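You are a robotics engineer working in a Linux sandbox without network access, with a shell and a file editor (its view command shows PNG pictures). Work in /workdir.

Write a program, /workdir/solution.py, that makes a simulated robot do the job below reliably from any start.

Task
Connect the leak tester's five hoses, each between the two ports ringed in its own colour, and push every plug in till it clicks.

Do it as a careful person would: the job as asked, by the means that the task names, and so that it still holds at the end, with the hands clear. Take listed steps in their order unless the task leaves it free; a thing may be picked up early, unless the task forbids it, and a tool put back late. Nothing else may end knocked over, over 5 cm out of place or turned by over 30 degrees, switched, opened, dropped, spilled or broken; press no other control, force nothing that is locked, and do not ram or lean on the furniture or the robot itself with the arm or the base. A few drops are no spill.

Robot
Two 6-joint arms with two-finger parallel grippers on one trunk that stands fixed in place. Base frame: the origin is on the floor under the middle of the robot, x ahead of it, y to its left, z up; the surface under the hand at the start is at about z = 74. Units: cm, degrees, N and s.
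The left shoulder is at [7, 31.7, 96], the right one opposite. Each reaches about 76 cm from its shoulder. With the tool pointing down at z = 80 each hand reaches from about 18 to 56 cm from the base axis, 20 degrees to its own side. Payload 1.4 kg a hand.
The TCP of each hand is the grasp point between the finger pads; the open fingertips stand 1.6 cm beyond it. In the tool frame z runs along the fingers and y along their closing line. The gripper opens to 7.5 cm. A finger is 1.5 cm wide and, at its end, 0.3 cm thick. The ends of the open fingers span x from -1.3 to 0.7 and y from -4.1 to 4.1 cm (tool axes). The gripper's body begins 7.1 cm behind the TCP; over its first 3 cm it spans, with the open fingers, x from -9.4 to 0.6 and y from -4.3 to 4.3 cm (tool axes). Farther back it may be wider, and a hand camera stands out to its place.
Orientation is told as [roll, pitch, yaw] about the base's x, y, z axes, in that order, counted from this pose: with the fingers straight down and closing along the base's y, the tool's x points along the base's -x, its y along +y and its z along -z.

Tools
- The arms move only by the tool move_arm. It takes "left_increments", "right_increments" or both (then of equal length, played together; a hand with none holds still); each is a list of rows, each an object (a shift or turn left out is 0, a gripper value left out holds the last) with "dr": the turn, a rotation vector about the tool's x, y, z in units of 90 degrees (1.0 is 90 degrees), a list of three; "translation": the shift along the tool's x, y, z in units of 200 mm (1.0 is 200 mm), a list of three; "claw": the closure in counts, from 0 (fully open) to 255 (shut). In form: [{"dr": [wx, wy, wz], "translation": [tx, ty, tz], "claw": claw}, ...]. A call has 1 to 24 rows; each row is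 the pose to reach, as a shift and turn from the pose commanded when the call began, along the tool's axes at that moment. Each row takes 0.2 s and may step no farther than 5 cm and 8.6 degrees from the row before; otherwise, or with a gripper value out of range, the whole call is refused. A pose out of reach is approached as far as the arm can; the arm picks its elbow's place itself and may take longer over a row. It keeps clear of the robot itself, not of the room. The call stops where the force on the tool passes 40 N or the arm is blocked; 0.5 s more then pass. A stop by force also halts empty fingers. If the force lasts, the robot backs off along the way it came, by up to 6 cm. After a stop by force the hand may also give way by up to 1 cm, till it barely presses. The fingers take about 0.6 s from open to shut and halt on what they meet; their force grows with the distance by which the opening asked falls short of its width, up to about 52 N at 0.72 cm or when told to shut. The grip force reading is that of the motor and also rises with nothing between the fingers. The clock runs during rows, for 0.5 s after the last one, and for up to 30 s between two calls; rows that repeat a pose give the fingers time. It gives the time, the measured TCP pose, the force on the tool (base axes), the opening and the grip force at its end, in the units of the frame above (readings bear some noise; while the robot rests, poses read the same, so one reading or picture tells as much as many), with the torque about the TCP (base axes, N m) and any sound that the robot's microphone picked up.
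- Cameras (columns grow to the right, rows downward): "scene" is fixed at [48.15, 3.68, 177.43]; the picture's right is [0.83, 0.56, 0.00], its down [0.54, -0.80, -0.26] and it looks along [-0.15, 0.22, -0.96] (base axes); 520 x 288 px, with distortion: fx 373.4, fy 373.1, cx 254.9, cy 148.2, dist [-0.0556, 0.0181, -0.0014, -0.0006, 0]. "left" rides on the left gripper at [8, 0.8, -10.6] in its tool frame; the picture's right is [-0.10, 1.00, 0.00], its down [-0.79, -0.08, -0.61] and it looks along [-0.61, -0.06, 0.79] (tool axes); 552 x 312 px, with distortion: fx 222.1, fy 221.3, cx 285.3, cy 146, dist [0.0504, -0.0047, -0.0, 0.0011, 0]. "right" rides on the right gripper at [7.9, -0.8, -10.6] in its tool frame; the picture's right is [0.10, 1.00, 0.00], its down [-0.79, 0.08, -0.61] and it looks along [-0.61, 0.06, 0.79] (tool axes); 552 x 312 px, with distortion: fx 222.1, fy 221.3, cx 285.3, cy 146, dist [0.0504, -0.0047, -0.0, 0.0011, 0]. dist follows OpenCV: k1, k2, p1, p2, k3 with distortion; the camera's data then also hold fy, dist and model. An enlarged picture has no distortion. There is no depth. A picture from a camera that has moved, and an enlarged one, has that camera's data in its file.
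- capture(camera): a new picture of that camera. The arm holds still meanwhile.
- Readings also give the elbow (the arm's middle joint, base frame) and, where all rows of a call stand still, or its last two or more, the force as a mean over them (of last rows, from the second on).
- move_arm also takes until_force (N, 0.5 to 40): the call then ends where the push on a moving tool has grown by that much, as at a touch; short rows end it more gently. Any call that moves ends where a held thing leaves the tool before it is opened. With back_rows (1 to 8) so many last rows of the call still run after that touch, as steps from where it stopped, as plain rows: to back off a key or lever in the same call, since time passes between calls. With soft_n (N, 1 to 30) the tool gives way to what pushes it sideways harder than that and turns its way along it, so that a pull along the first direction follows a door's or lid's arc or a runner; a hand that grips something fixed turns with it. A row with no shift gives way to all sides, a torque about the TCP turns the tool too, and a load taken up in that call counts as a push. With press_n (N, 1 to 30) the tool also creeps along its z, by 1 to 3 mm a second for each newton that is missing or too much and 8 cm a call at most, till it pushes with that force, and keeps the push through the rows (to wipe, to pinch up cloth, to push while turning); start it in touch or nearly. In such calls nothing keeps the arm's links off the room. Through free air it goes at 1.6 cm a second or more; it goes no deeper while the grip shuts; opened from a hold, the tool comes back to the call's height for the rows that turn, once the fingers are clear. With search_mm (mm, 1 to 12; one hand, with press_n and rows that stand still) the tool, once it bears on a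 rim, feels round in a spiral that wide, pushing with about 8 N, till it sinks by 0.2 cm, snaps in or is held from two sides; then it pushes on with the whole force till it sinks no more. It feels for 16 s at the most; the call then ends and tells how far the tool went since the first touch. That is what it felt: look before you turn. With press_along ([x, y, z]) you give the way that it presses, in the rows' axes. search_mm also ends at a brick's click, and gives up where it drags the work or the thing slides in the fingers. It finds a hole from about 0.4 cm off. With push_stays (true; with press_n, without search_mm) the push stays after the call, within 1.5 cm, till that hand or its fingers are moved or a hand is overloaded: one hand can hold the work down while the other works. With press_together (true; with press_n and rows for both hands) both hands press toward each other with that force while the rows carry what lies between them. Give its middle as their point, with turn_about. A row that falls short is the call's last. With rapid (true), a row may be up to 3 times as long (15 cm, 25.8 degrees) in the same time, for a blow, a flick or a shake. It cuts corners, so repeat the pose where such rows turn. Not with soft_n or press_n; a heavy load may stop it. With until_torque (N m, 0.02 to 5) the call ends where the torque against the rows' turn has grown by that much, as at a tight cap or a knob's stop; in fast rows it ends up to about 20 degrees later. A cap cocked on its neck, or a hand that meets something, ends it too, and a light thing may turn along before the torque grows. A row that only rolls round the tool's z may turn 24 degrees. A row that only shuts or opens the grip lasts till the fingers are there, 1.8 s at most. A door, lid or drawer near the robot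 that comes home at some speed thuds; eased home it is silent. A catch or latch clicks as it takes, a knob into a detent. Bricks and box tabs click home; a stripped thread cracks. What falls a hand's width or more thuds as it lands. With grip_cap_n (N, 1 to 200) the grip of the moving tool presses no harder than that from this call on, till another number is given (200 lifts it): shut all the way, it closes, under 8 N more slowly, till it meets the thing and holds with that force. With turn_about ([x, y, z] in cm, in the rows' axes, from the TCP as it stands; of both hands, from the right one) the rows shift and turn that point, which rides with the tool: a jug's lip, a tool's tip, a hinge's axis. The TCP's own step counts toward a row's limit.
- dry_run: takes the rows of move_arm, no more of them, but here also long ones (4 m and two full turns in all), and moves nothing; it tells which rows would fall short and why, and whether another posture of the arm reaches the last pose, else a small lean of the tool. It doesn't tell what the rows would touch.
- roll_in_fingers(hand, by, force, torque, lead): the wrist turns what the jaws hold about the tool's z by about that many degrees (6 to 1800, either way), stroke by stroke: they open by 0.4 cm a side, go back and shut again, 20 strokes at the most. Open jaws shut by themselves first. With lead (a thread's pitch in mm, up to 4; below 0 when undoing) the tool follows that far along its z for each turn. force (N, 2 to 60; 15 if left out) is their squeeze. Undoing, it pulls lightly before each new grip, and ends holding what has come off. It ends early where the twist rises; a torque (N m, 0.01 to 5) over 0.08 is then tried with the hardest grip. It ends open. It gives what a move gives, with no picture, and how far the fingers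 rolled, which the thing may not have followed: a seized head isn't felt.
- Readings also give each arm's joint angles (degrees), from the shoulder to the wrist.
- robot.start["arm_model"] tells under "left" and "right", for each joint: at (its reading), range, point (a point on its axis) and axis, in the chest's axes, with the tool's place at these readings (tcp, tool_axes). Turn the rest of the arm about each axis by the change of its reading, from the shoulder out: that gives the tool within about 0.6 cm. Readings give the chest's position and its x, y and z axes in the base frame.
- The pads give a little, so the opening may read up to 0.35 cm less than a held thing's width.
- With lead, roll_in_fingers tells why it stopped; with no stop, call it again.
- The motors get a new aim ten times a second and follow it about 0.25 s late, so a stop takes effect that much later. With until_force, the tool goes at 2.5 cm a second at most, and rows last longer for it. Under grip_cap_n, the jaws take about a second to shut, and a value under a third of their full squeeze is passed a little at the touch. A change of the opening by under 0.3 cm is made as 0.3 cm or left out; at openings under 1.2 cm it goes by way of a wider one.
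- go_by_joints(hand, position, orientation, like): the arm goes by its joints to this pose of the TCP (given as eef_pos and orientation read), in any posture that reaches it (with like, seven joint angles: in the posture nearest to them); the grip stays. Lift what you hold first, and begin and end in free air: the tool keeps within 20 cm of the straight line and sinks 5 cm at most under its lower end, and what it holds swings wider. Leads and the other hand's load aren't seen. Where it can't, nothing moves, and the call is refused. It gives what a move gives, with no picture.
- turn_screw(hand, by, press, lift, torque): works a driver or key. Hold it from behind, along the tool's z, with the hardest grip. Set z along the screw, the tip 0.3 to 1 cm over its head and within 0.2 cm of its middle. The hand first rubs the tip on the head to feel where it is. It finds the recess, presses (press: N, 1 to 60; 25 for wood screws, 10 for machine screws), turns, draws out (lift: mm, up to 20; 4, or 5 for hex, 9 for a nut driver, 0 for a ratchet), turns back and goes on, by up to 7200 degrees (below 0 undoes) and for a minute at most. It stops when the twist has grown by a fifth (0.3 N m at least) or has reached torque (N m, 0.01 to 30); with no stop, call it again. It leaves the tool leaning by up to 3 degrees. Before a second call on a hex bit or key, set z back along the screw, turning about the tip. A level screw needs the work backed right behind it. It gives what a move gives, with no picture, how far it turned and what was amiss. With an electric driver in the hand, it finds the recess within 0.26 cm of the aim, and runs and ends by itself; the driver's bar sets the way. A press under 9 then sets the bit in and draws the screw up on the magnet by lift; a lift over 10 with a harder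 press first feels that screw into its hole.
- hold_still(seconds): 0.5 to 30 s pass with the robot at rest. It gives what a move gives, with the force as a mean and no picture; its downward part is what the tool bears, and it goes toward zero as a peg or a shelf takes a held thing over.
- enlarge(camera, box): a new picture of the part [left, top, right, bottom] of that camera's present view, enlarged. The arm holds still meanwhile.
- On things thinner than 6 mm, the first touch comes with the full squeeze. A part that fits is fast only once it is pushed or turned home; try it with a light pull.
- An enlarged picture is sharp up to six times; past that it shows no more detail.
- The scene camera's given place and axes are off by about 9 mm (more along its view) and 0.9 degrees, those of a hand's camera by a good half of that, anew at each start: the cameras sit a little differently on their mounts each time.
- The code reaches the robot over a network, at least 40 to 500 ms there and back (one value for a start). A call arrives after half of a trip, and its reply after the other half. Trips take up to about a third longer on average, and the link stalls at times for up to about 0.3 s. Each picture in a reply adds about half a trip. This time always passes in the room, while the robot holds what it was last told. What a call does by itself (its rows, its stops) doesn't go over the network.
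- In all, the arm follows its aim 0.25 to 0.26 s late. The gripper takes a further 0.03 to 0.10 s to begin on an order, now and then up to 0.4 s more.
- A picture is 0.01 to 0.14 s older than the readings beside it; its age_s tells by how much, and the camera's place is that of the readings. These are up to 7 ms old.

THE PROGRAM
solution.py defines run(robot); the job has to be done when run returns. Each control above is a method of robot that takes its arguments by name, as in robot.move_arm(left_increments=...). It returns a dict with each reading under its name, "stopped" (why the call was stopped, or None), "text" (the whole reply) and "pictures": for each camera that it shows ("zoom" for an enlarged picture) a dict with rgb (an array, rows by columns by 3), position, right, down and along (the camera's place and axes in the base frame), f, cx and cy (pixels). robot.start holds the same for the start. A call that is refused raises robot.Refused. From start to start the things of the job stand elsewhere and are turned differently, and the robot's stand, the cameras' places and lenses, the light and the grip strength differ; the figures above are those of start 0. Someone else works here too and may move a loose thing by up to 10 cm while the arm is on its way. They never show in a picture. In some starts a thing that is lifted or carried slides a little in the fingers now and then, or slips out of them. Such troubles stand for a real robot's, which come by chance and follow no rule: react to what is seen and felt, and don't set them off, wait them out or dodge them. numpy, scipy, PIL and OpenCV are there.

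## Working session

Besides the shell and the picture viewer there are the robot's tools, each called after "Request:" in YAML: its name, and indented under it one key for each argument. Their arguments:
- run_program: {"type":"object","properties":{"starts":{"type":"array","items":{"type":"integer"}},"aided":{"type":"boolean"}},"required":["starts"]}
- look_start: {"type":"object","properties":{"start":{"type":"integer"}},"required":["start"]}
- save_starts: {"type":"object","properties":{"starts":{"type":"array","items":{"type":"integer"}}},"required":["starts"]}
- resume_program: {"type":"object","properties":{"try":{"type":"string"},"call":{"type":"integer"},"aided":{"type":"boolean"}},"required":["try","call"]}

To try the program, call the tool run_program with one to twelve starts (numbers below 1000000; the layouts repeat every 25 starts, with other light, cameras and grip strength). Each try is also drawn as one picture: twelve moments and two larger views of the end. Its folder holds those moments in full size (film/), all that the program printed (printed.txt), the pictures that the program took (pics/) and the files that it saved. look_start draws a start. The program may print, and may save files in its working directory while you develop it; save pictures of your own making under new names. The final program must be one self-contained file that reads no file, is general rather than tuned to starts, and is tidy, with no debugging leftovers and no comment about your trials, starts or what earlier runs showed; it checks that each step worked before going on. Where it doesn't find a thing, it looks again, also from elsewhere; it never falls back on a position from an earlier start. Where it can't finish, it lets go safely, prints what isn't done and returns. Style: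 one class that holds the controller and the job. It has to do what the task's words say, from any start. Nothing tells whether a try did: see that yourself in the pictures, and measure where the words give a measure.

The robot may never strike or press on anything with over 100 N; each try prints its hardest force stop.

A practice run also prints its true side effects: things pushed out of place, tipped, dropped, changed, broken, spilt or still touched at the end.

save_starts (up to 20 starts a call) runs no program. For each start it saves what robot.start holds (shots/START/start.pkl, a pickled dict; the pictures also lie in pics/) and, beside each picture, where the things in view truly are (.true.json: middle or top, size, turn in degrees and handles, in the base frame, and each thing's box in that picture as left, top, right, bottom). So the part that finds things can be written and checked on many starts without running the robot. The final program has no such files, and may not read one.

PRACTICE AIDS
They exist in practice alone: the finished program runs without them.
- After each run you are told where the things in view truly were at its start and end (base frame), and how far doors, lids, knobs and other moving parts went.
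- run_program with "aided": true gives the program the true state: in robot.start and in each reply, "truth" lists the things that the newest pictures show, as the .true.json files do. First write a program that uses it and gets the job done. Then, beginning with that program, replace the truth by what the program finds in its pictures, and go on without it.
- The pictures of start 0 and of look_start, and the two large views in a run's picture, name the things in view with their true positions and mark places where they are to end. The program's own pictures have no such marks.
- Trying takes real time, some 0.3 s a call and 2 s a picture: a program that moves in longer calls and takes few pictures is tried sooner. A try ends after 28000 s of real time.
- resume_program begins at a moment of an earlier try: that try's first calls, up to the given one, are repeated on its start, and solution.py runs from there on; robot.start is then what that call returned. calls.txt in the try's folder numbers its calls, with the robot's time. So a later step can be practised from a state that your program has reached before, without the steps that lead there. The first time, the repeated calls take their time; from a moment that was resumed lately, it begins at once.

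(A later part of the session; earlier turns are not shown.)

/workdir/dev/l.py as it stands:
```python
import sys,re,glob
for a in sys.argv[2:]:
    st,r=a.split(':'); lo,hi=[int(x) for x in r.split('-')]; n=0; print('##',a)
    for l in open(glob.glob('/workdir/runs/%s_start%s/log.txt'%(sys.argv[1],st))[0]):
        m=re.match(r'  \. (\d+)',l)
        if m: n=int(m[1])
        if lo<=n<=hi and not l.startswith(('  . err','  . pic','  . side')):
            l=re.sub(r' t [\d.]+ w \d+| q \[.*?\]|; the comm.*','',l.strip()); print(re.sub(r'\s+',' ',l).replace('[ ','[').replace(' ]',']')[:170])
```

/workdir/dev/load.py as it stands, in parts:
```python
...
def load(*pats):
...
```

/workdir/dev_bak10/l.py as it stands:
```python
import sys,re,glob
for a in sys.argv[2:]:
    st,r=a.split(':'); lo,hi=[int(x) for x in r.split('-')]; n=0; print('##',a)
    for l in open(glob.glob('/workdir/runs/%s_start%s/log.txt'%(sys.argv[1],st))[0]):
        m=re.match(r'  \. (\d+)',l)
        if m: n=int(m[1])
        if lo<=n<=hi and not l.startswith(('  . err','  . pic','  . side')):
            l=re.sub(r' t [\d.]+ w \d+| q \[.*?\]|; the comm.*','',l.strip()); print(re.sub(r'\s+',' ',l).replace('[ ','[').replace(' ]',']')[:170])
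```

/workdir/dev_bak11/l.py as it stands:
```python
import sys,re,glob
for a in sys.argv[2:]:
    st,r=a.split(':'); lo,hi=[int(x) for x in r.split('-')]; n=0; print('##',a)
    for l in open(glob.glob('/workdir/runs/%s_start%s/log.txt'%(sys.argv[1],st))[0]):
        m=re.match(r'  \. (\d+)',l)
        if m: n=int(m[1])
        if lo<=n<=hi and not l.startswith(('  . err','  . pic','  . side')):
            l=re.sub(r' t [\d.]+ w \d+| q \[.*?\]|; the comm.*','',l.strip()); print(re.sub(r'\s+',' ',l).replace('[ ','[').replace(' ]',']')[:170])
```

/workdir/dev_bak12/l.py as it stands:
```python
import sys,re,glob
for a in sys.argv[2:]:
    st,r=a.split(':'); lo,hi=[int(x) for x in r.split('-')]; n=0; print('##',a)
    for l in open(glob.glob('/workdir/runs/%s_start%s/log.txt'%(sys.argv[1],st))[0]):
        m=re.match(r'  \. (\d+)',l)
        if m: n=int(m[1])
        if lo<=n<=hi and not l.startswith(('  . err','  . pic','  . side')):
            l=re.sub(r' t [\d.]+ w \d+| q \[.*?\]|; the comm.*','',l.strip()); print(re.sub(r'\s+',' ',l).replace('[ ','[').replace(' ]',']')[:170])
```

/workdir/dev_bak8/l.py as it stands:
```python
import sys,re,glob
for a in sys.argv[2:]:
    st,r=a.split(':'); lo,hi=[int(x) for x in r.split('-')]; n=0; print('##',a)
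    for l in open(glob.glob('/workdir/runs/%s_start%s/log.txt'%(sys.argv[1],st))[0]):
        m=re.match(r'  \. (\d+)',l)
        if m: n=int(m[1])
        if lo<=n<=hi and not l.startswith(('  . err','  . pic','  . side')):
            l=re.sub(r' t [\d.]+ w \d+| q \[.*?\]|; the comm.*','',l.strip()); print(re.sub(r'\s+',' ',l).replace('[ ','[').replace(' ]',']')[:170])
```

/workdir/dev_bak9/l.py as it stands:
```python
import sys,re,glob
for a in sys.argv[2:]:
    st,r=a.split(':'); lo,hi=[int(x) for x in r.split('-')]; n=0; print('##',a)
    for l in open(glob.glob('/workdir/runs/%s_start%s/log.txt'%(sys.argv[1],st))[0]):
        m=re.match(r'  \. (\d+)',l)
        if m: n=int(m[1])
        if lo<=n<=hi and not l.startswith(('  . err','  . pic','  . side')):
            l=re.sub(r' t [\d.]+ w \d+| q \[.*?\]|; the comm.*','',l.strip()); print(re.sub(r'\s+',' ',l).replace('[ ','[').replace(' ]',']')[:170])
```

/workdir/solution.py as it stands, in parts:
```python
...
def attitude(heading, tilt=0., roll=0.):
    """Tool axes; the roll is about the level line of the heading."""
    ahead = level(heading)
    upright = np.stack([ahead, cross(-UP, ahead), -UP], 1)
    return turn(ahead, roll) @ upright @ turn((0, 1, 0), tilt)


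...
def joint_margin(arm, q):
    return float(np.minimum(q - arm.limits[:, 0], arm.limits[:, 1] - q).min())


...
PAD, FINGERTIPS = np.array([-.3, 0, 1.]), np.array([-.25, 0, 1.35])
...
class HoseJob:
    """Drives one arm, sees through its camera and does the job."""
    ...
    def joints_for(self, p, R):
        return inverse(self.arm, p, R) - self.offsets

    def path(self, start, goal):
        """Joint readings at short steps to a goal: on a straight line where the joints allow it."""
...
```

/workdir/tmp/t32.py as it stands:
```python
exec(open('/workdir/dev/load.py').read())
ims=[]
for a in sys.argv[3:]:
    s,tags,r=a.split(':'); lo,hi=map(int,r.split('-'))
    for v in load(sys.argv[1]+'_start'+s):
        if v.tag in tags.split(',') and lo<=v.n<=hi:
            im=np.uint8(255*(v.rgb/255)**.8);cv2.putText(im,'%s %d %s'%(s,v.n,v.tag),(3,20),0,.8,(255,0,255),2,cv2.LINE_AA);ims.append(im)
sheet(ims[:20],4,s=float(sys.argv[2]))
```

View /workdir/tmp/a.png

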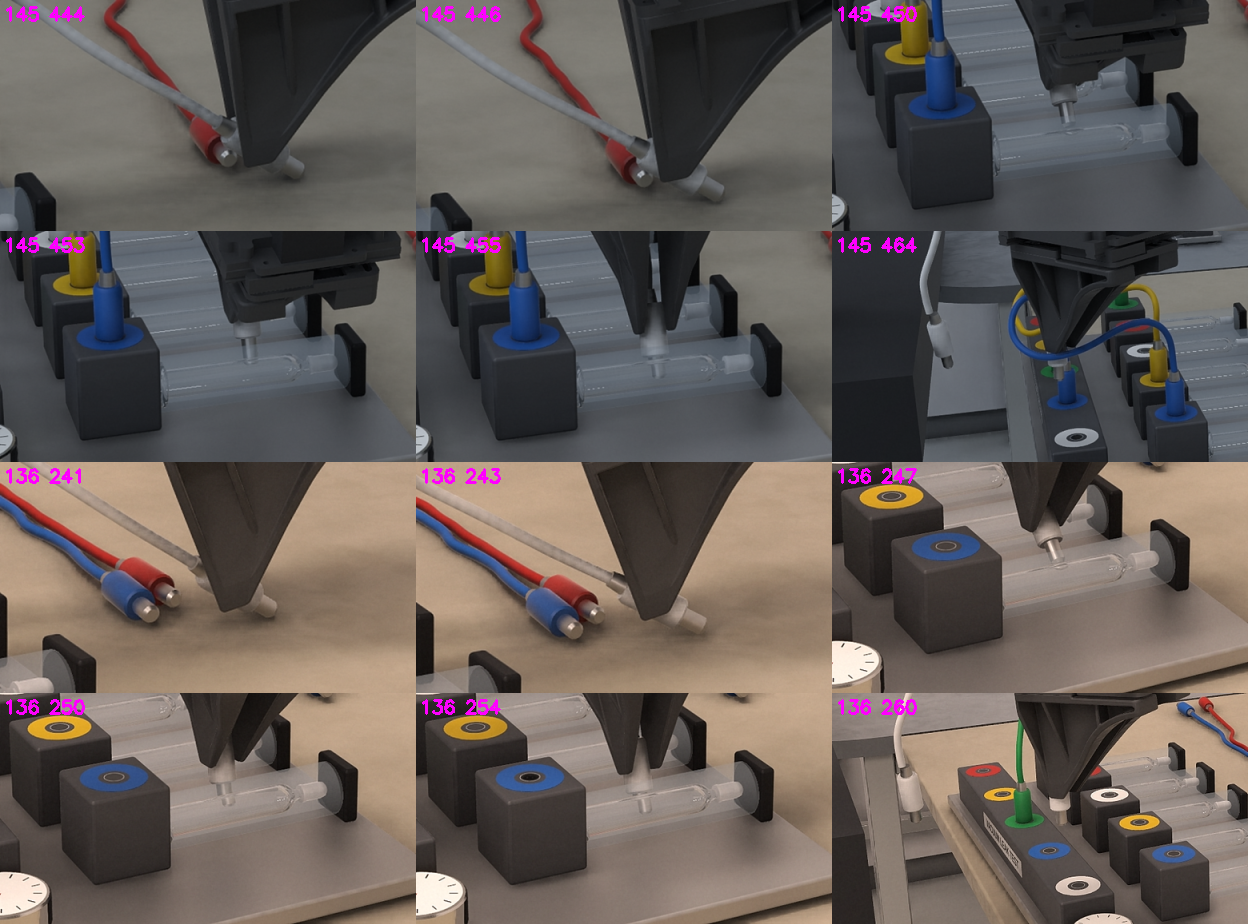

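```bash
cd /workdir; cat > tmp/t44.py <<'EOF'
import glob,re,collections,numpy as np
rows=[]
for p in sorted(glob.glob('/workdir/runs/03[2-9]_start*/log.txt')+glob.glob('/workdir/runs/04*_start*/log.txt')):
    L=[l for l in open(p) if not l.startswith(('  . err','  . pic','  . side'))]
    col=None; meas=None; ang=None
    for i,l in enumerate(L):
        if l.startswith('measured'): col=l.split()[1]; meas=re.sub(r'\s+',' ',l.strip())
        if l.startswith('picked'): ang=int(l.split()[-1]); first=True
        if l.startswith('pivot -1') and not L[i+2].startswith('pivot') :
            pass
        if l.startswith('pivot -1'):
            nxt=[m for m in L[i+1:i+5]]
            if any(m.startswith('pivot') for m in nxt[:3]): continue
            m=[m for m in nxt if m.startswith('  . ') and 'pad' in m]
            if len(m)<2: continue
            g=re.search(r'\. (\d+).*pad \[(.*?)\] lag \[(.*?)\] F \[(.*?)\]',m[1])
            lag=np.array(g[3].split(),float); F=np.array(g[4].split(','),float)
            arm='R' if 'right joints' in m[1] or 'right hand' in m[1] else 'L'
            pop=any('heard: pop' in x for x in L[i:i+16])
            rows.append((arm,col,p.split('/')[-2],g[1],lag,F,pop,meas,ang))
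c=collections.Counter((r[0],r[1]) for r in rows); print(sorted(c.items()))
for r in rows:
    if r[6] or r[4][2]<-1.45 : print(*r)
print()
for r in rows:
    if r[:2]==('R','white'): print(*r)
EOF
python3 tmp/t44.py
```

```text
[(('L', 'blue'), 50), (('L', 'green'), 49), (('L', 'red'), 54), (('L', 'white'), 69), (('L', 'yellow'), 47), (('R', 'blue'), 21), (('R', 'green'), 23), (('R', 'red'), 16), (('R', 'white'), 15), (('R', 'yellow'), 17)]
L yellow 037_start63 319 [-2.1  0.7 -1.5] [-2.5  0.8 -4.8] False measured yellow [ 30.14 -10.82 -3.25] [ 0.87 0.25 -0.42] -50
L red 037_start64 454 [-2.3  2.7 -3.1] [ -4.2   5.6 -10.2] True measured red [32.63 6.18 -3.34] [ 0.92 -0.09 -0.38] -31
R white 037_start68 256 [-0.8 -0.1 -1.5] [-1.3 -0.1 -2.5] False measured white [31.8 7.59 -3.22] [ 0.82 0.4 -0.41] -28
R white 037_start68 266 [-1.  -0.  -1.7] [ 0.   0.9 -2.5] True measured white [31.8 7.59 -3.22] [ 0.82 0.4 -0.41] -28
R white 040_start136 256 [-1.3 -0.3 -1.7] [-1.2  0.5 -4.9] True measured white [32.34 2.83 -2.82] [ 0.8 -0.09 -0.59] -32
R white 040_start145 457 [-1.4 -0.3 -1.7] [-1.5 -0.9 -5.1] True measured white [32.08 0.61 -3.07] [ 0.86 -0.19 -0.48] -51

R white 032_start18 487 [-0.2 -0.  -1.1] [ 0.8  0.7 -0.9] False measured white [30.23 3.12 -2.76] [ 0.66 -0.41 -0.62] -20
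R white 034_start33 391 [-0.2 -0.1 -0.9] [-0.4 -0.4 -0.9] False measured white [30.33 0.2 -2.82] [ 0.8 -0.1 -0.59] -27
R white 034_start33 455 [-0.3  0.  -0.9] [ 0.4 -0.3 -0.9] False measured white [26.57 -1.55 -2.95] [ 0.56 0.64 -0.53] -48
R white 037_start61 1010 [-0.2 -0.  -1. ] [ 0.2  0.5 -0.4] False measured white [32.06 4.37 -3.05] [ 0.87 0.11 -0.48] -34
R white 037_start68 256 [-0.8 -0.1 -1.5] [-1.3 -0.1 -2.5] False measured white [31.8 7.59 -3.22] [ 0.82 0.4 -0.41] -28
R white 037_start68 266 [-1.  -0.  -1.7] [ 0.   0.9 -2.5] True measured white [31.8 7.59 -3.22] [ 0.82 0.4 -0.41] -28
R white 037_start68 1015 [-0.3  0.2 -0.9] [ 1.4 -0.1 -1.9] False measured white [31.09 -8.58 -3.84] [-0.96 0.27 0.04] 64
R white 037_start68 1026 [-0.3  0.1 -1. ] [-1.  -0.4 -1.6] False measured white [31.09 -8.58 -3.84] [-0.96 0.27 0.04] 64
R white 038_start83 616 [-0.3  0.1 -0.8] [-0.2 -0.8  0.3] False measured white [31.75 -2.38 -3.12] [ 0.9 0.02 -0.44] -43
R white 038_start86 868 [-0.3 -0.  -0.8] [ 0.4 -0.3 -0.4] False measured white [27.42 9.12 -3.9 ] [-0.61 -0.79 -0.02] 64
R white 038_start86 932 [-0.3  0.  -0.9] [-0.2  0.5 -1.7] False measured white [32.29 2.88 -2.9 ] [ 0.8 -0.27 -0.53] -37
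R white 038_start93 286 [-0.3  0.2 -0.8] [-1.  -0.5 -0.4] False measured white [31.64 1.15 -2.79] [ 0.79 -0.25 -0.55] -30
R white 040_start136 256 [-1.3 -0.3 -1.7] [-1.2  0.5 -4.9] True measured white [32.34 2.83 -2.82] [ 0.8 -0.09 -0.59] -32
R white 040_start145 457 [-1.4 -0.3 -1.7] [-1.5 -0.9 -5.1] True measured white [32.08 0.61 -3.07] [ 0.86 -0.19 -0.48] -51
R white 040_start145 640 [-0.2  0.3 -0.8] [ 0.7 -0.4 -2. ] False measured white [22.99 4.88 -2.86] [ 0.37 -0.73 -0.58] -50
```

```bash
cd /workdir; python3 dev/l.py 040 145:694-706 145:796-803| cut -c1-130| sed 's/right joints allow.*//' ; python3 tmp/t32.py 040 .7 145:tester:655-805 ; sed -n 1,159p dev/see.py
```

```text
## 145:694-706
. 694 pad [30.13 5.25 0.02] lag [-0.1 -0. -0.9] F [3.3, 0.4, 1.6] op 2.65 
. drift [0.06 -0.14 0.1] [0.29 0.42 -0.]
hover 0.52 [-0.75 -0. 0.] cost 0.5 lift 0
TROUBLE the red plug has moved
. 699 pad [29.7 5.12 -0.59] lag [-0.1 -0.1 -0.4] F [1.3, -0.1, -0.2] op 2.65 
. 700 pad [31.22 5.23 6.42] lag [1.3 0.2 0.5] F [-3.6, -1.1, -0.2] op 2.65 
== mark 701 [(0, 0), (0, 1), (0, 2), (0, 3), (1, 0), (1, 1), (1, 2), (1, 4)]
. 702 pad [4.94 0.79 17.78] lag [0.2 0. 0.1] F [1.3, 0.1, 1.0] op 2.65 
follow [-2.91 -0.88 0.] 1
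. 704 pad [22.35 0.5 19.99] lag [-0.1 0.2 0.2] F [-1.4, -0.9, -0.7] op 2.65 
spotted red 1.5 [32.37 6.2 -3.9] [-0.34 -0.94 0.] 15.1 crowd 0 kink 0.0
. 706 pad [22.77 -20.47 18.67] lag [-0.1 0.2 0.4] F [-1.0, 0.6, 0.4] op 2.65 
## 145:796-803
. 796 pad [28.65 -13.91 -2.36] lag [0. 0.2 0.4] F [-0.4, 0.6, -0.2] op 1.26 
laid out [28.63 -14.21 -1.36]
. 798 pad [28.77 -13.96 -2.4] lag [0.1 0.1 0.3] F [-0.5, 0.2, -0.3] op 2.65 
. 799 pad [28.64 -13.94 3.37] lag [-0.3 0.2 -0.9] F [0.2, 0.1, -1.3] op 2.65 
== mark 800 [(0, 0), (0, 1), (0, 2), (0, 3), (1, 0), (1, 1), (1, 2), (1, 4)]
. 801 pad [4.78 0.53 17.75] lag [0.1 -0.2 0.] F [0.2, 0.1, 0.7] op 2.65 
follow [2.88 0.69 -0.27] 2
. 803 pad [18.15 0.1 18.47] lag [-0.2 0.1 0.2] F [0.8, 0.5, -0.1] op 2.65 
spotted red 1.49 [24.47 -13.84 -3.9] [-0. -1. 0.] 4.4 crowd 0 kink 0.0
spotted red 1.45 [35.08 16.41 -3.9] [0.5 0.87 0.] 29.7 crowd 0 kink 0.0


# ---------------------------------------------------------------- pictures

def project(view, points):
    local = (points - view.origin) @ view.axes
    return view.centre + view.f * local[..., :2] / np.maximum(local[..., 2:], .1)


def rays(view, pixels):
    local = (np.asarray(pixels, float) - view.centre) / view.f
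    return np.concatenate([local, np.ones_like(local[..., :1])], -1) @ view.axes.T


def on_plane(view, pixels, height):
    way = rays(view, pixels)
    return view.origin + way * (height - view.origin[2]) / np.minimum(way[..., 2:], -.05)


def sample(image, pixels):
    flat = np.asarray(pixels, np.float32).reshape(-1, pixels.shape[-2], 2)
    values = cv2.remap(image, flat, None, cv2.INTER_LINEAR, borderMode=cv2.BORDER_REPLICATE)
    return values.reshape(pixels.shape[:-1] + image.shape[2:])


def in_frame(view, pixels, margin=2):
    return ((pixels > margin) & (pixels < np.array(view.rgb.shape[1::-1]) - 1 - margin)).all(-1)


def tint(rgb, colour):
    """How strongly each pixel shows a colour; white is told by brightness."""
    r, g, b = np.moveaxis(rgb, -1, 0)
    if colour == 'white':
        return np.minimum(np.minimum(r, g), b) / 255
    excess = {'red': r - np.maximum(g, b), 'yellow': np.minimum(r, g) - b, 'green': g - np.maximum(r, b), 'blue': b - r}
    return excess[colour] / (r + g + b + 30)


def name_colour(rgb):
    hue, saturation, _ = cv2.cvtColor(np.float32([[rgb]]) / 255, cv2.COLOR_RGB2HSV)[0, 0]
    if saturation < .22:
        return 'white'
    return 'red' if hue < 22 or hue > 330 else 'yellow' if hue < 75 else 'green' if hue < 180 else 'blue'


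def find_edges(image, pixels, normals, reach):
    """Offset along each normal to the sharpest step, and that step's slope per pixel.

    In a grey image only steps that fall along the normal count.
    """
    steps = np.arange(-np.ceil(reach) - 1, np.ceil(reach) + 1.1, .5)
    profiles = sample(image, pixels[:, None] + normals[:, None] * steps[:, None])
    slope = 2 * ndimage.gaussian_filter1d(profiles, 1.6, axis=1, order=1, mode='nearest')
    slope = np.linalg.norm(slope, axis=2) if slope.ndim == 3 else np.maximum(-slope, 0)
    best = 1 + np.argmax((slope * np.exp(-.5 * (steps / reach) ** 2))[:, 1:-1], 1)
    before, peak, after = (slope[np.arange(len(best)), best + k] for k in (-1, 0, 1))
    shift = np.clip((after - before) / np.maximum(4 * peak - 2 * (before + after), 1e-6), -1, 1)
    return steps[best] + shift / 2, peak


def spot_rings(rgb):
    """Colour and ellipse of each ring that shows whole."""
    smooth = cv2.GaussianBlur(rgb, (0, 0), .7)
    levels = dict(red=(.13, .08), yellow=(.13, .09, .18), green=(.06, .035), blue=(.13, .08, .18), white=(.55, .45, .65, .35, .75))
    rings = []
    for colour in COLOURS:
        strength = tint(smooth, colour)
        for least in levels[colour]:
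            contours, tree = cv2.findContours(np.uint8(strength > least), cv2.RETR_CCOMP, cv2.CHAIN_APPROX_NONE)
            for k, contour in enumerate(contours):
                if tree[0, k, 3] >= 0 or tree[0, k, 2] < 0 or len(contour) < 16:
                    continue
                area = cv2.contourArea(contour)
                middle, (a, b), angle = cv2.fitEllipse(contour)
                if area < 40 or min(a, b) < .3 * max(a, b) or abs(4 * area / (np.pi * a * b) - 1) > .06:
                    continue
                hole = max(cv2.contourArea(contours[j]) for j in np.flatnonzero(tree[0, :, 3] == k))
                if not .08 < hole / area < .45 or any(norm(np.subtract(middle, other[0])) < 4 for _, other in rings):
                    continue
                inside = cv2.drawContours(np.zeros(strength.shape, np.uint8), [contour], 0, 1, -1) > 0
                if name_colour(np.median(smooth[inside & (strength > least)], 0)) == colour:
                    rings.append((colour, (middle, (a, b), angle)))
    return rings


def ring_middle(view, pixels):
    """Middle of the level ring whose rim shows at these pixels, and the share of them that fit."""
    way = rays(view, pixels)
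    flat = way[:, :2] / -way[:, 2:]
    weight = np.ones(len(flat))
    for _ in range(8):
        fit = np.linalg.lstsq(np.c_[2 * flat, np.ones(len(flat))] * weight[:, None], (flat ** 2).sum(1) * weight, rcond=None)[0]
        radius = np.sqrt(max(fit[2] + fit[:2] @ fit[:2], 1e-9))
        miss = np.abs(np.linalg.norm(flat - fit[:2], axis=1) / radius - 1)
        weight = 1 / (1 + (miss / max(2 * np.median(miss), .005)) ** 2)
    return view.origin + RING_RADIUS / radius * np.r_[fit[:2], -1], np.mean(miss < .04)


def find_rings(view):
    """Colour and middle of each whole ring in a view."""
    found = []
    around = np.linspace(0, 2 * np.pi, 40, endpoint=False)
    for colour, (middle, (a, b), angle) in spot_rings(view.rgb):
        spokes = np.c_[a / 2 * np.cos(around), b / 2 * np.sin(around)] @ turn(UP, angle)[:2, :2].T
        normals = spokes / np.linalg.norm(spokes, axis=1)[:, None]
        offsets, _ = find_edges(view.rgb, middle + spokes, normals, 2)
        rim = middle + spokes + normals * offsets[:, None]
        if rays(view, rim)[:, 2].max() < -.2:
            place, share = ring_middle(view, rim)
            if share > .6:
                found.append((colour, place))
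    return found


def circle(middle, radius, count=40):
    return middle + radius * np.array([level(h) for h in np.linspace(0, 360, count, endpoint=False)])


def fit_tester(rings):
    """Origin, yaw and port colours of the tester, if the rings show enough of it."""
    if len(rings) < 6:
        return None
    places = np.array([place for _, place in rings])
    steps = [b - a for a, b in product(places, places) if abs(b[0] - a[0]) < 3.5 and 5 < b[1] - a[1] < 9]
    if len(steps) < 4:
        return None
    yaw = bearing(np.sum(steps, 0)) - 90
    local = places @ turn(UP, yaw)
    if np.ptp(local[:, 0]) < 5 or np.ptp(local[:, 1]) < 3.5 * PITCH:
        return None
    keys = [(int(x > (local[:, 0].min() + local[:, 0].max()) / 2), round(4 * (y - local[:, 1].min()) / np.ptp(local[:, 1])))
            for x, y, _ in local]
    model = np.array([PORTS[key] for key in keys]) @ turn(UP, yaw).T
    origin = (places - model).mean(0)
    ports = {(key[0], colour): key for key, (colour, _) in zip(keys, rings)}
    if len(set(ports.values())) < len(rings) or np.abs(places - model - origin)[:, :2].max() > 2.5:
        return None
    return origin, yaw, ports


def fit_ring(view, colour, middle):
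    """Middle of a ring near an expected place, from what shows of its rim; None if too little does."""
    scale = view.f / ((middle - view.origin) @ view.axes[:, 2])
    coarse, height = tint(view.rgb, colour), middle[2]
    for image, reach, least in ((coarse, .7, .01), (coarse, .3, .01), (view.rgb, .1, 3)):
        pixels = project(view, circle(middle, RING_RADIUS))
        normals = (np.roll(pixels, 1, 0) - np.roll(pixels, -1, 0))[:, ::-1] * [1, -1]
        normals *= np.sign(((pixels - pixels.mean(0)) * normals).sum()) / np.linalg.norm(normals, axis=1)[:, None]
        offsets, slopes = find_edges(image, pixels, normals, reach * scale)
        rim = (pixels + normals * offsets[:, None])[(slopes > least) & in_frame(view, pixels)]
        if len(rim) < 16:
            return None

        def misses(x):
            return np.r_[np.linalg.norm(on_plane(view, rim, x[2]) - x, axis=1) - RING_RADIUS, (x[2] - height) * (.5 + 10 * (reach > .1))]

        fit = least_squares(misses, middle, loss='cauchy', f_scale=reach / 4)
        middle = fit.x
    return middle if np.sum(np.abs(fit.fun) < .06) > 20 and abs(middle[2] - height) < .6 else None
```

View /workdir/tmp/a.png

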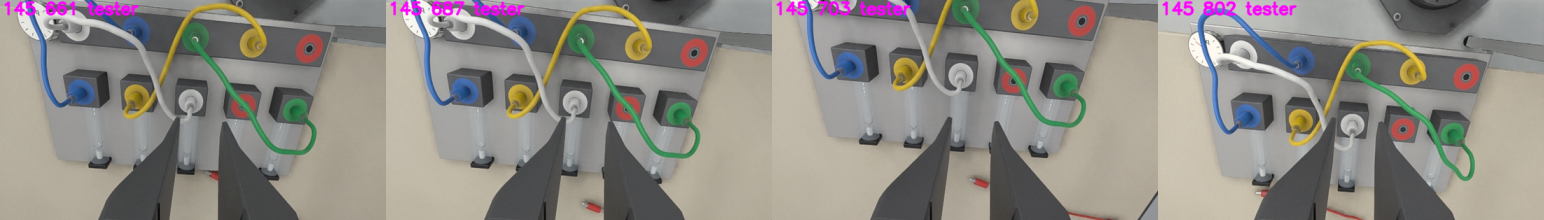

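```bash
cd /workdir; python3 - <<'EOF'
import pickle,numpy as np
np.set_printoptions(precision=1,suppress=True)
f=open('runs/040_start145/data.pkl','rb')
while True:
    try: d=pickle.load(f)
    except EOFError: break
    if 655<d['n']<830:
        t=[(x['centre'],x.get('yaw')) for x in d['truth'] if 'tester' in x['name']]
        r=[x['centre'] for x in d['truth'] if x['name']=='red plug']
        print(d['n'],d['tag'],t,d['tester'][0],d['p'],r)
EOF
python3 dev/l.py 040 145:686-700 | cut -c1-130| sed 's/right joints allow.*//'; grep -E "^  \. (69[0-9]|70[0-4]) " runs/040_start145/log.txt | grep -o "q \[.*\]" | cut -c1-50
```

```text
661 tester [([35.8, -28.3, 76.8], -89.0)] [ 24.7 -26.4  78.6] [ 29.3 -25.6  97.6] [[63.8, 8.1, 74.7], [49.0, -20.9, 74.7]]
663 survey [([35.8, -28.3, 76.8], -89.0)] [ 24.7 -26.4  78.6] [ 42.4 -26.   98.1] [[63.8, 8.1, 74.7], [49.0, -20.9, 74.7]]
665 survey [([35.8, -28.3, 76.8], -89.0)] [ 24.7 -26.4  78.6] [ 47.  -46.7  98.1] [[63.8, 8.1, 74.7], [49.0, -20.9, 74.7]]
667 survey [([35.8, -28.3, 76.8], -89.0)] [ 24.7 -26.4  78.6] [46.6 -5.3 97.9] [[63.8, 8.1, 74.7], [49.0, -20.9, 74.7]]
669 close [([35.8, -28.3, 76.8], -89.0)] [ 24.7 -26.4  78.6] [ 47.1 -17.2  84.4] [[63.8, 8.1, 74.7], [49.0, -20.9, 74.7]]
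671 close [([35.8, -28.3, 76.8], -89.0)] [ 24.7 -26.4  78.6] [ 48.8 -23.7  84.4] [[63.8, 8.1, 74.7], [49.0, -20.9, 74.7]]
673 survey [([35.8, -28.3, 76.8], -89.0)] [ 24.7 -26.4  78.6] [ 40.4 -21.5  98.9] [[63.8, 8.1, 74.7], [49.0, -20.9, 74.7]]
675 pinch [([35.8, -28.3, 76.8], -89.0)] [ 24.7 -26.4  78.6] [ 48.5 -17.5  79. ] [[63.8, 8.1, 74.7], [49.0, -20.9, 74.7]]
687 tester [([35.8, -28.3, 76.8], -89.0)] [ 24.7 -26.4  78.6] [ 29.4 -25.5  97.3] [[64.5, 10.2, 74.7], [55.8, -21.1, 74.7]]
689 survey [([35.8, -28.3, 76.8], -89.0)] [ 24.7 -26.4  78.6] [ 42.5 -26.2  98.2] [[64.5, 10.2, 74.7], [55.8, -21.1, 74.7]]
691 close [([35.8, -28.3, 76.8], -89.0)] [ 24.7 -26.4  78.6] [ 51.7 -14.7  82.4] [[64.5, 10.2, 74.7], [55.8, -21.1, 74.7]]
693 close [([35.8, -28.3, 76.8], -89.0)] [ 24.7 -26.4  78.6] [ 53.3 -24.5  83.9] [[64.5, 10.2, 74.7], [55.8, -21.1, 74.7]]
697 hover [([35.8, -28.3, 76.8], -89.0)] [ 24.7 -26.4  78.6] [ 54.2 -20.9  79.4] [[64.5, 10.2, 74.7], [55.8, -21.1, 74.7]]
703 tester [([35.8, -28.3, 76.8], -89.0)] [ 24.7 -26.4  78.6] [ 29.5 -25.5  97.4] [[64.5, 10.2, 74.7], [55.8, -21.1, 74.7]]
705 survey [([35.8, -28.3, 76.8], -89.0)] [ 21.8 -27.2  78.6] [ 43.7 -26.7  99.6] [[64.5, 10.2, 74.7], [55.8, -21.1, 74.7]]
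707 survey [([35.8, -28.3, 76.8], -89.0)] [ 21.8 -27.2  78.6] [ 44.1 -47.4  98.2] [[64.5, 10.2, 74.7], [55.8, -21.1, 74.7]]
709 close [([35.8, -28.3, 76.8], -89.0)] [ 21.8 -27.2  78.6] [ 51.7 -14.8  82.3] [[64.5, 10.2, 74.7], [55.8, -21.1, 74.7]]
711 close [([35.8, -28.3, 76.8], -89.0)] [ 21.8 -27.2  78.6] [ 53.6 -24.5  83.9] [[64.5, 10.2, 74.7], [55.8, -21.1, 74.7]]
713 close [([35.8, -28.3, 76.8], -89.0)] [ 21.8 -27.2  78.6] [ 52.7 -20.3  84.6] [[64.5, 10.2, 74.7], [55.8, -21.1, 74.7]]
715 hover [([35.8, -28.3, 76.8], -89.0)] [ 21.8 -27.2  78.6] [ 53.3 -19.1  79.6] [[64.5, 10.2, 74.7], [55.8, -21.1, 74.7]]
724 held [([35.8, -28.3, 76.8], -89.0)] [ 21.8 -27.2  78.6] [ 53.5 -20.2 100.3] [[66.1, -22.6, 76.9], [55.4, -20.4, 99.3]]
740 held [([35.8, -28.3, 76.8], -89.0)] [ 21.8 -27.2  78.6] [ 44.2 -20.1  86.4] [[75.7, -23.4, 74.7], [46.2, -20.2, 85.7]]
743 held [([35.8, -28.3, 76.8], -89.0)] [ 21.8 -27.2  78.6] [ 28.2 -20.4  87.5] [[59.8, -21.5, 74.9], [30.5, -20.6, 86.9]]
747 held [([35.8, -28.3, 76.8], -89.0)] [ 21.8 -27.2  78.6] [ 28.5 -20.2  87.8] [[59.8, -21.4, 74.9], [30.8, -20.4, 87.2]]
759 held [([35.8, -28.3, 76.8], -89.0)] [ 21.8 -27.2  78.6] [ 29.5 -20.   85.4] [[62.1, -21.2, 74.8], [31.8, -20.2, 84.6]]
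772 held [([35.8, -28.3, 76.8], -89.0)] [ 21.8 -27.2  78.6] [ 36.8 -23.3  87. ] [[58.5, -11.0, 74.7], [38.7, -22.9, 86.7]]
775 held [([35.8, -28.3, 76.8], -89.0)] [ 21.8 -27.2  78.6] [ 28.7 -20.3  86.8] [[56.4, -9.8, 74.7], [30.9, -20.6, 86.2]]
788 held [([35.8, -28.3, 76.8], -89.0)] [ 21.8 -27.2  78.6] [ 36.9 -23.1  87.1] [[57.5, -5.9, 74.8], [38.7, -22.7, 86.7]]
791 held [([35.8, -28.3, 76.8], -89.0)] [ 21.8 -27.2  78.6] [ 28.5 -20.2  87. ] [[56.1, -9.7, 74.7], [30.7, -20.5, 86.5]]
802 tester [([35.8, -28.3, 76.8], -89.0)] [ 21.8 -27.2  78.6] [ 26.4 -26.7  97.4] [[61.6, -10.0, 74.7], [51.2, -40.6, 74.7]]
804 survey [([35.8, -28.3, 76.8], -89.0)] [ 24.7 -26.5  78.6] [ 42.3 -26.5  98. ] [[61.6, -10.0, 74.7], [51.2, -40.6, 74.7]]
806 close [([35.8, -28.3, 76.8], -89.0)] [ 24.7 -26.5  78.6] [ 50.7 -36.   83.4] [[61.6, -10.0, 74.7], [51.2, -40.6, 74.7]]
808 close [([35.8, -28.3, 76.8], -89.0)] [ 24.7 -26.5  78.6] [ 48.8 -43.9  84.1] [[61.6, -10.0, 74.7], [51.2, -40.6, 74.7]]
810 hover [([35.8, -28.3, 76.8], -89.0)] [ 24.7 -26.5  78.6] [ 49.7 -40.9  80.3] [[61.6, -10.0, 74.7], [51.2, -40.6, 74.7]]
824 close [([35.8, -28.3, 76.8], -89.0)] [ 24.7 -26.5  78.6] [ 50.8 -36.4  83.7] [[61.2, -11.1, 74.7], [52.1, -42.2, 74.7]]
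826 close [([35.8, -28.3, 76.8], -89.0)] [ 24.7 -26.5  78.6] [ 48.1 -46.5  83.3] [[61.2, -11.1, 74.7], [52.1, -42.2, 74.7]]
828 hover [([35.8, -28.3, 76.8], -89.0)] [ 24.7 -26.5  78.6] [ 50.3 -40.3  79.4] [[61.2, -11.1, 74.7], [52.1, -42.2, 74.7]]
## 145:686-700
. 686 pad [4.8 0.83 17.61] lag [0.1 0.1 -0.2] F [1.8, 0.0, -0.2] op 2.65 
. 688 pad [18.41 0.15 18.66] lag [0. 0.2 0.4] F [-0.2, 1.0, -0.2] op 2.65 
spotted red 1.5 [29.34 5.35 -3.9] [-0.34 -0.94 0.] 11.1 crowd 0 kink 0.0
. 690 pad [27.6 11.08 3.04] lag [-0. 0.1 0.4] F [-2.8, -0.9, 0.9] op 2.65 
. 692 pad [29. 2.17 4.46] lag [-0.3 0.1 -0.7] F [2.2, 0.3, 0.5] op 2.65 
measured red [30.32 5.33 -3.36] [0.8 -0.49 -0.35]
. 694 pad [30.13 5.25 0.02] lag [-0.1 -0. -0.9] F [3.3, 0.4, 1.6] op 2.65 
. drift [0.06 -0.14 0.1] [0.29 0.42 -0.]
hover 0.52 [-0.75 -0. 0.] cost 0.5 lift 0
TROUBLE the red plug has moved
. 699 pad [29.7 5.12 -0.59] lag [-0.1 -0.1 -0.4] F [1.3, -0.1, -0.2] op 2.65 
. 700 pad [31.22 5.23 6.42] lag [1.3 0.2 0.5] F [-3.6, -1.1, -0.2] op 2.65 
== mark 701 [(0, 0), (0, 1), (0, 2), (0, 3), (1, 0), (1, 1), (1, 2), (1, 4)]
q [ 29.  70.  35.  72. 128.  17.]  right joints al
q [-1. 58. 51. 62. 66. -8.]  right joints allow a 
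q [ 9. 67. 41. 65. 94. 40.]  right joints allow a 
q [ 8. 67. 43. 64. 94. 40.]  right joints allow a 
q [ 8. 66. 28. 75. 94. 40.]  right joints allow a 
q [ 8. 11. 95. 80. 89.  9.]  right joints allow a 
q [ 5. 30. 61. 80. 90.  2.]  right joints allow a 
```

```bash
cd /workdir; cat > tmp/t45.py <<'EOF'
import glob,re,pickle,numpy as np
np.set_printoptions(precision=1,suppress=True)
tot=0
for p in sorted(glob.glob('/workdir/runs/03[4-9]_start*/log.txt')+glob.glob('/workdir/runs/04*_start*/log.txt')):
    n=0; ev=[]; last=''
    for l in open(p):
        m=re.match(r'  \. (?:pic )?(\d+)',l)
        if m: n=int(m[1])
        if l.startswith('pull'): last='pull'
        if l.startswith('== mark'): last='mark'
        if l.startswith('follow'): ev.append((n,last,l.strip()))
    try: f=open(p.replace('log.txt','data.pkl'),'rb')
    except: continue
    T=[]
    while True:
        try: d=pickle.load(f)
        except EOFError: break
        t=[x for x in d['truth'] if 'tester' in x['name']]
        if d['tag']=='tester': tot+=1
        if t: T.append((d['n'],np.r_[t[0]['centre'][:2],t[0]['yaw']]))
    for n,last,l in ev:
        if last=='pull': continue
        b=[t for k,t in T if k<n-25]; a=[t for k,t in T if k>=n]
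        print(p.split('/')[-2],n,l,b[-1] if b else None,a[0] if a else None)
print(tot)
EOF
python3 tmp/t45.py
```

```text
037_start50 135 follow [ 2.31 -0.27 -6.52] 9 [ 28.3  33.  -97. ] [ 28.7  32.8 -98. ]
037_start50 753 follow [-0.68 -0.11  1.6 ] 2 [ 31.8  32.  -92. ] [ 31.1  32.4 -89. ]
037_start64 695 follow [ 8.38 -6.43  0.  ] 1 [ 41.3  35.3 -88. ] [ 41.3  35.3 -88. ]
037_start64 853 follow [-8.22  6.15 -0.18] 3 [ 41.3  35.3 -88. ] [ 41.3  35.3 -88. ]
037_start64 875 follow [ 8.09 -6.16  0.  ] 1 [ 41.3  35.3 -88. ] [ 41.3  35.3 -88. ]
037_start64 901 follow [-8.07  6.16 -0.08] 2 [ 41.3  35.3 -88. ] [ 41.3  35.3 -88. ]
037_start64 929 follow [ 8.12 -6.28 -0.  ] 1 [ 41.3  35.3 -88. ] [ 41.3  35.3 -88. ]
037_start64 961 follow [-8.07  6.19  0.05] 2 [ 41.3  35.3 -88. ] [ 41.3  35.3 -88. ]
040_start145 703 follow [-2.91 -0.88  0.  ] 1 [ 35.8 -28.3 -89. ] [ 35.8 -28.3 -89. ]
040_start145 802 follow [ 2.88  0.69 -0.27] 2 [ 35.8 -28.3 -89. ] [ 35.8 -28.3 -89. ]
781
```

```bash
cd /workdir; cat dev/load.py | head -30; cat > tmp/t46.py <<'EOF'
import sys,pickle; sys.path.insert(0,'/workdir')
import os; os.chdir('/workdir/tmp')
from solution import *
j=HoseJob.__new__(HoseJob); j.__dict__.update(pickle.load(open('/workdir/runs/040_start132/state_55.pkl','rb')))
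print(j.arm.limits, j.tester)
for r in (50,54,58,62):
  for h in (26,29):
    out=[]
    for tilt in (-20,-30,-40,-50):
        R=attitude(180,tilt); p=np.array([7+r,31.7,74+h])-R@PAD
        q=j.joints_for(p,R); out.append((tilt,int(q[2]),int(joint_margin(j.arm,q))))
    print(r,h,out)
for r in (45,50,55,60):
  for h in (14,18,22):
    out=[]
    for tilt in (-80,-90,-100,-110,-120):
        R=attitude(180,tilt); p=np.array([7+r,31.7,74+h])-R@PAD
        q=j.joints_for(p,R); out.append((tilt,q[1:4].astype(int).tolist(),int(joint_margin(j.arm,q))))
    print(r,h,out)
EOF
python3 tmp/t46.py
```

```text
import sys,glob,json,pickle,re,os,time
exec(''.join(open('/workdir/dev/'+f).read() for f in ('geo.py','parts.py','see.py','plug.py') if os.path.exists('/workdir/dev/'+f)))
np.set_printoptions(precision=2,suppress=True,linewidth=170)
def load(*pats):
    out=[]
    for pat in pats:
      for d in sorted(glob.glob('/workdir/runs/'+pat+'/data.pkl')):
        f=open(d,'rb')
        while True:
            try: v=SimpleNamespace(**pickle.load(f))
            except EOFError: break
            v.rgb=np.float32(v.rgb);v.run=d.split('/')[-2];out.append(v)
    return out
def sheet(ims,cols,out='/workdir/tmp/a.png',s=1):
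    ims=[cv2.resize(np.uint8(np.clip(i,0,255)),None,fx=s,fy=s,interpolation=cv2.INTER_AREA) for i in ims]
    ims=[i[...,::-1] if i.ndim==3 else np.dstack([i]*3) for i in ims]
    h=max(i.shape[0] for i in ims);w=max(i.shape[1] for i in ims);M=np.zeros(((len(ims)+cols-1)//cols*h,cols*w,3),np.uint8)
    for k,i in enumerate(ims): M[k//cols*h:k//cols*h+i.shape[0],k%cols*w:k%cols*w+i.shape[1]]=i
    cv2.imwrite(out,M)
def each(*pats):
    for pat in pats:
      for d in sorted(glob.glob('/workdir/runs/'+pat+'/data.pkl')):
        f=open(d,'rb')
        while True:
            try: v=SimpleNamespace(**pickle.load(f))
            except EOFError: break
            v.rgb=np.float32(v.rgb);v.run=d.split('/')[-2];yield v
[[-148.    173.  ]
 [ -88.    118.  ]
 [  23.74  175.  ]
 [ -88.     88.  ]
 [   2.    178.  ]
 [-118.    118.  ]] (array([24.27, 36.76, 78.78]), np.float64(2.8805219067352565))
50 26 [(-20, 13, -10), (-30, 51, 27), (-40, 74, 48), (-50, 91, 67)]
50 29 [(-20, 13, -10), (-30, 37, 13), (-40, 66, 41), (-50, 85, 60)]
54 26 [(-20, 13, -10), (-30, 13, -10), (-40, 58, 34), (-50, 79, 55)]
54 29 [(-20, 13, -10), (-30, 13, -10), (-40, 47, 23), (-50, 72, 48)]
58 26 [(-20, 13, -10), (-30, 13, -10), (-40, 29, 6), (-50, 63, 39)]
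58 29 [(-20, 13, -10), (-30, 13, -10), (-40, 13, -10), (-50, 54, 31)]
62 26 [(-20, 13, -10), (-30, 13, -10), (-40, 13, -10), (-50, 40, 16)]
62 29 [(-20, 13, -10), (-30, 13, -10), (-40, 13, -10), (-50, 13, -10)]
45 14 [(-80, [24, 147, -73], 14), (-90, [36, 149, -97], -9), (-100, [49, 146, -118], -30), (-110, [62, 140, -134], -46), (-120, [72, 131, -146], -58)]
45 18 [(-80, [13, 146, -62], 25), (-90, [24, 149, -86], 1), (-100, [37, 149, -109], -21), (-110, [51, 145, -128], -40), (-120, [62, 137, -142], -54)]
45 22 [(-80, [4, 143, -50], 31), (-90, [12, 148, -73], 14), (-100, [25, 150, -98], -10), (-110, [39, 148, -119], -31), (-120, [51, 142, -136], -48)]
50 14 [(-80, [30, 135, -67], 20), (-90, [39, 136, -88], 0), (-100, [50, 135, -107], -19), (-110, [61, 129, -122], -34), (-120, [71, 120, -134], -46)]
50 18 [(-80, [21, 134, -57], 30), (-90, [29, 137, -79], 8), (-100, [40, 137, -99], -11), (-110, [51, 133, -117], -29), (-120, [62, 126, -130], -42)]
50 22 [(-80, [14, 131, -47], 40), (-90, [20, 136, -69], 18), (-100, [30, 138, -90], -2), (-110, [41, 136, -109], -21), (-120, [52, 130, -125], -37)]
55 14 [(-80, [36, 121, -60], 27), (-90, [43, 124, -79], 8), (-100, [53, 122, -97], -9), (-110, [62, 117, -112], -24), (-120, [72, 108, -123], -35)]
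55 18 [(-80, [29, 121, -52], 35), (-90, [35, 124, -72], 15), (-100, [44, 124, -91], -3), (-110, [54, 121, -107], -19), (-120, [64, 113, -120], -32)]
55 22 [(-80, [23, 118, -43], 44), (-90, [28, 124, -64], 23), (-100, [36, 125, -83], 4), (-110, [45, 123, -101], -13), (-120, [55, 117, -115], -27)]
60 14 [(-80, [43, 107, -52], 35), (-90, [49, 110, -71], 16), (-100, [57, 108, -88], 0), (-110, [66, 103, -101], -13), (-120, [75, 94, -112], -24)]
60 18 [(-80, [37, 106, -45], 42), (-90, [42, 110, -65], 22), (-100, [49, 110, -82], 5), (-110, [58, 107, -97], -9), (-120, [67, 99, -109], -21)]
60 22 [(-80, [31, 104, -38], 49), (-90, [35, 110, -57], 30), (-100, [42, 111, -76], 11), (-110, [50, 109, -92], -4), (-120, [60, 103, -105], -17)]
```

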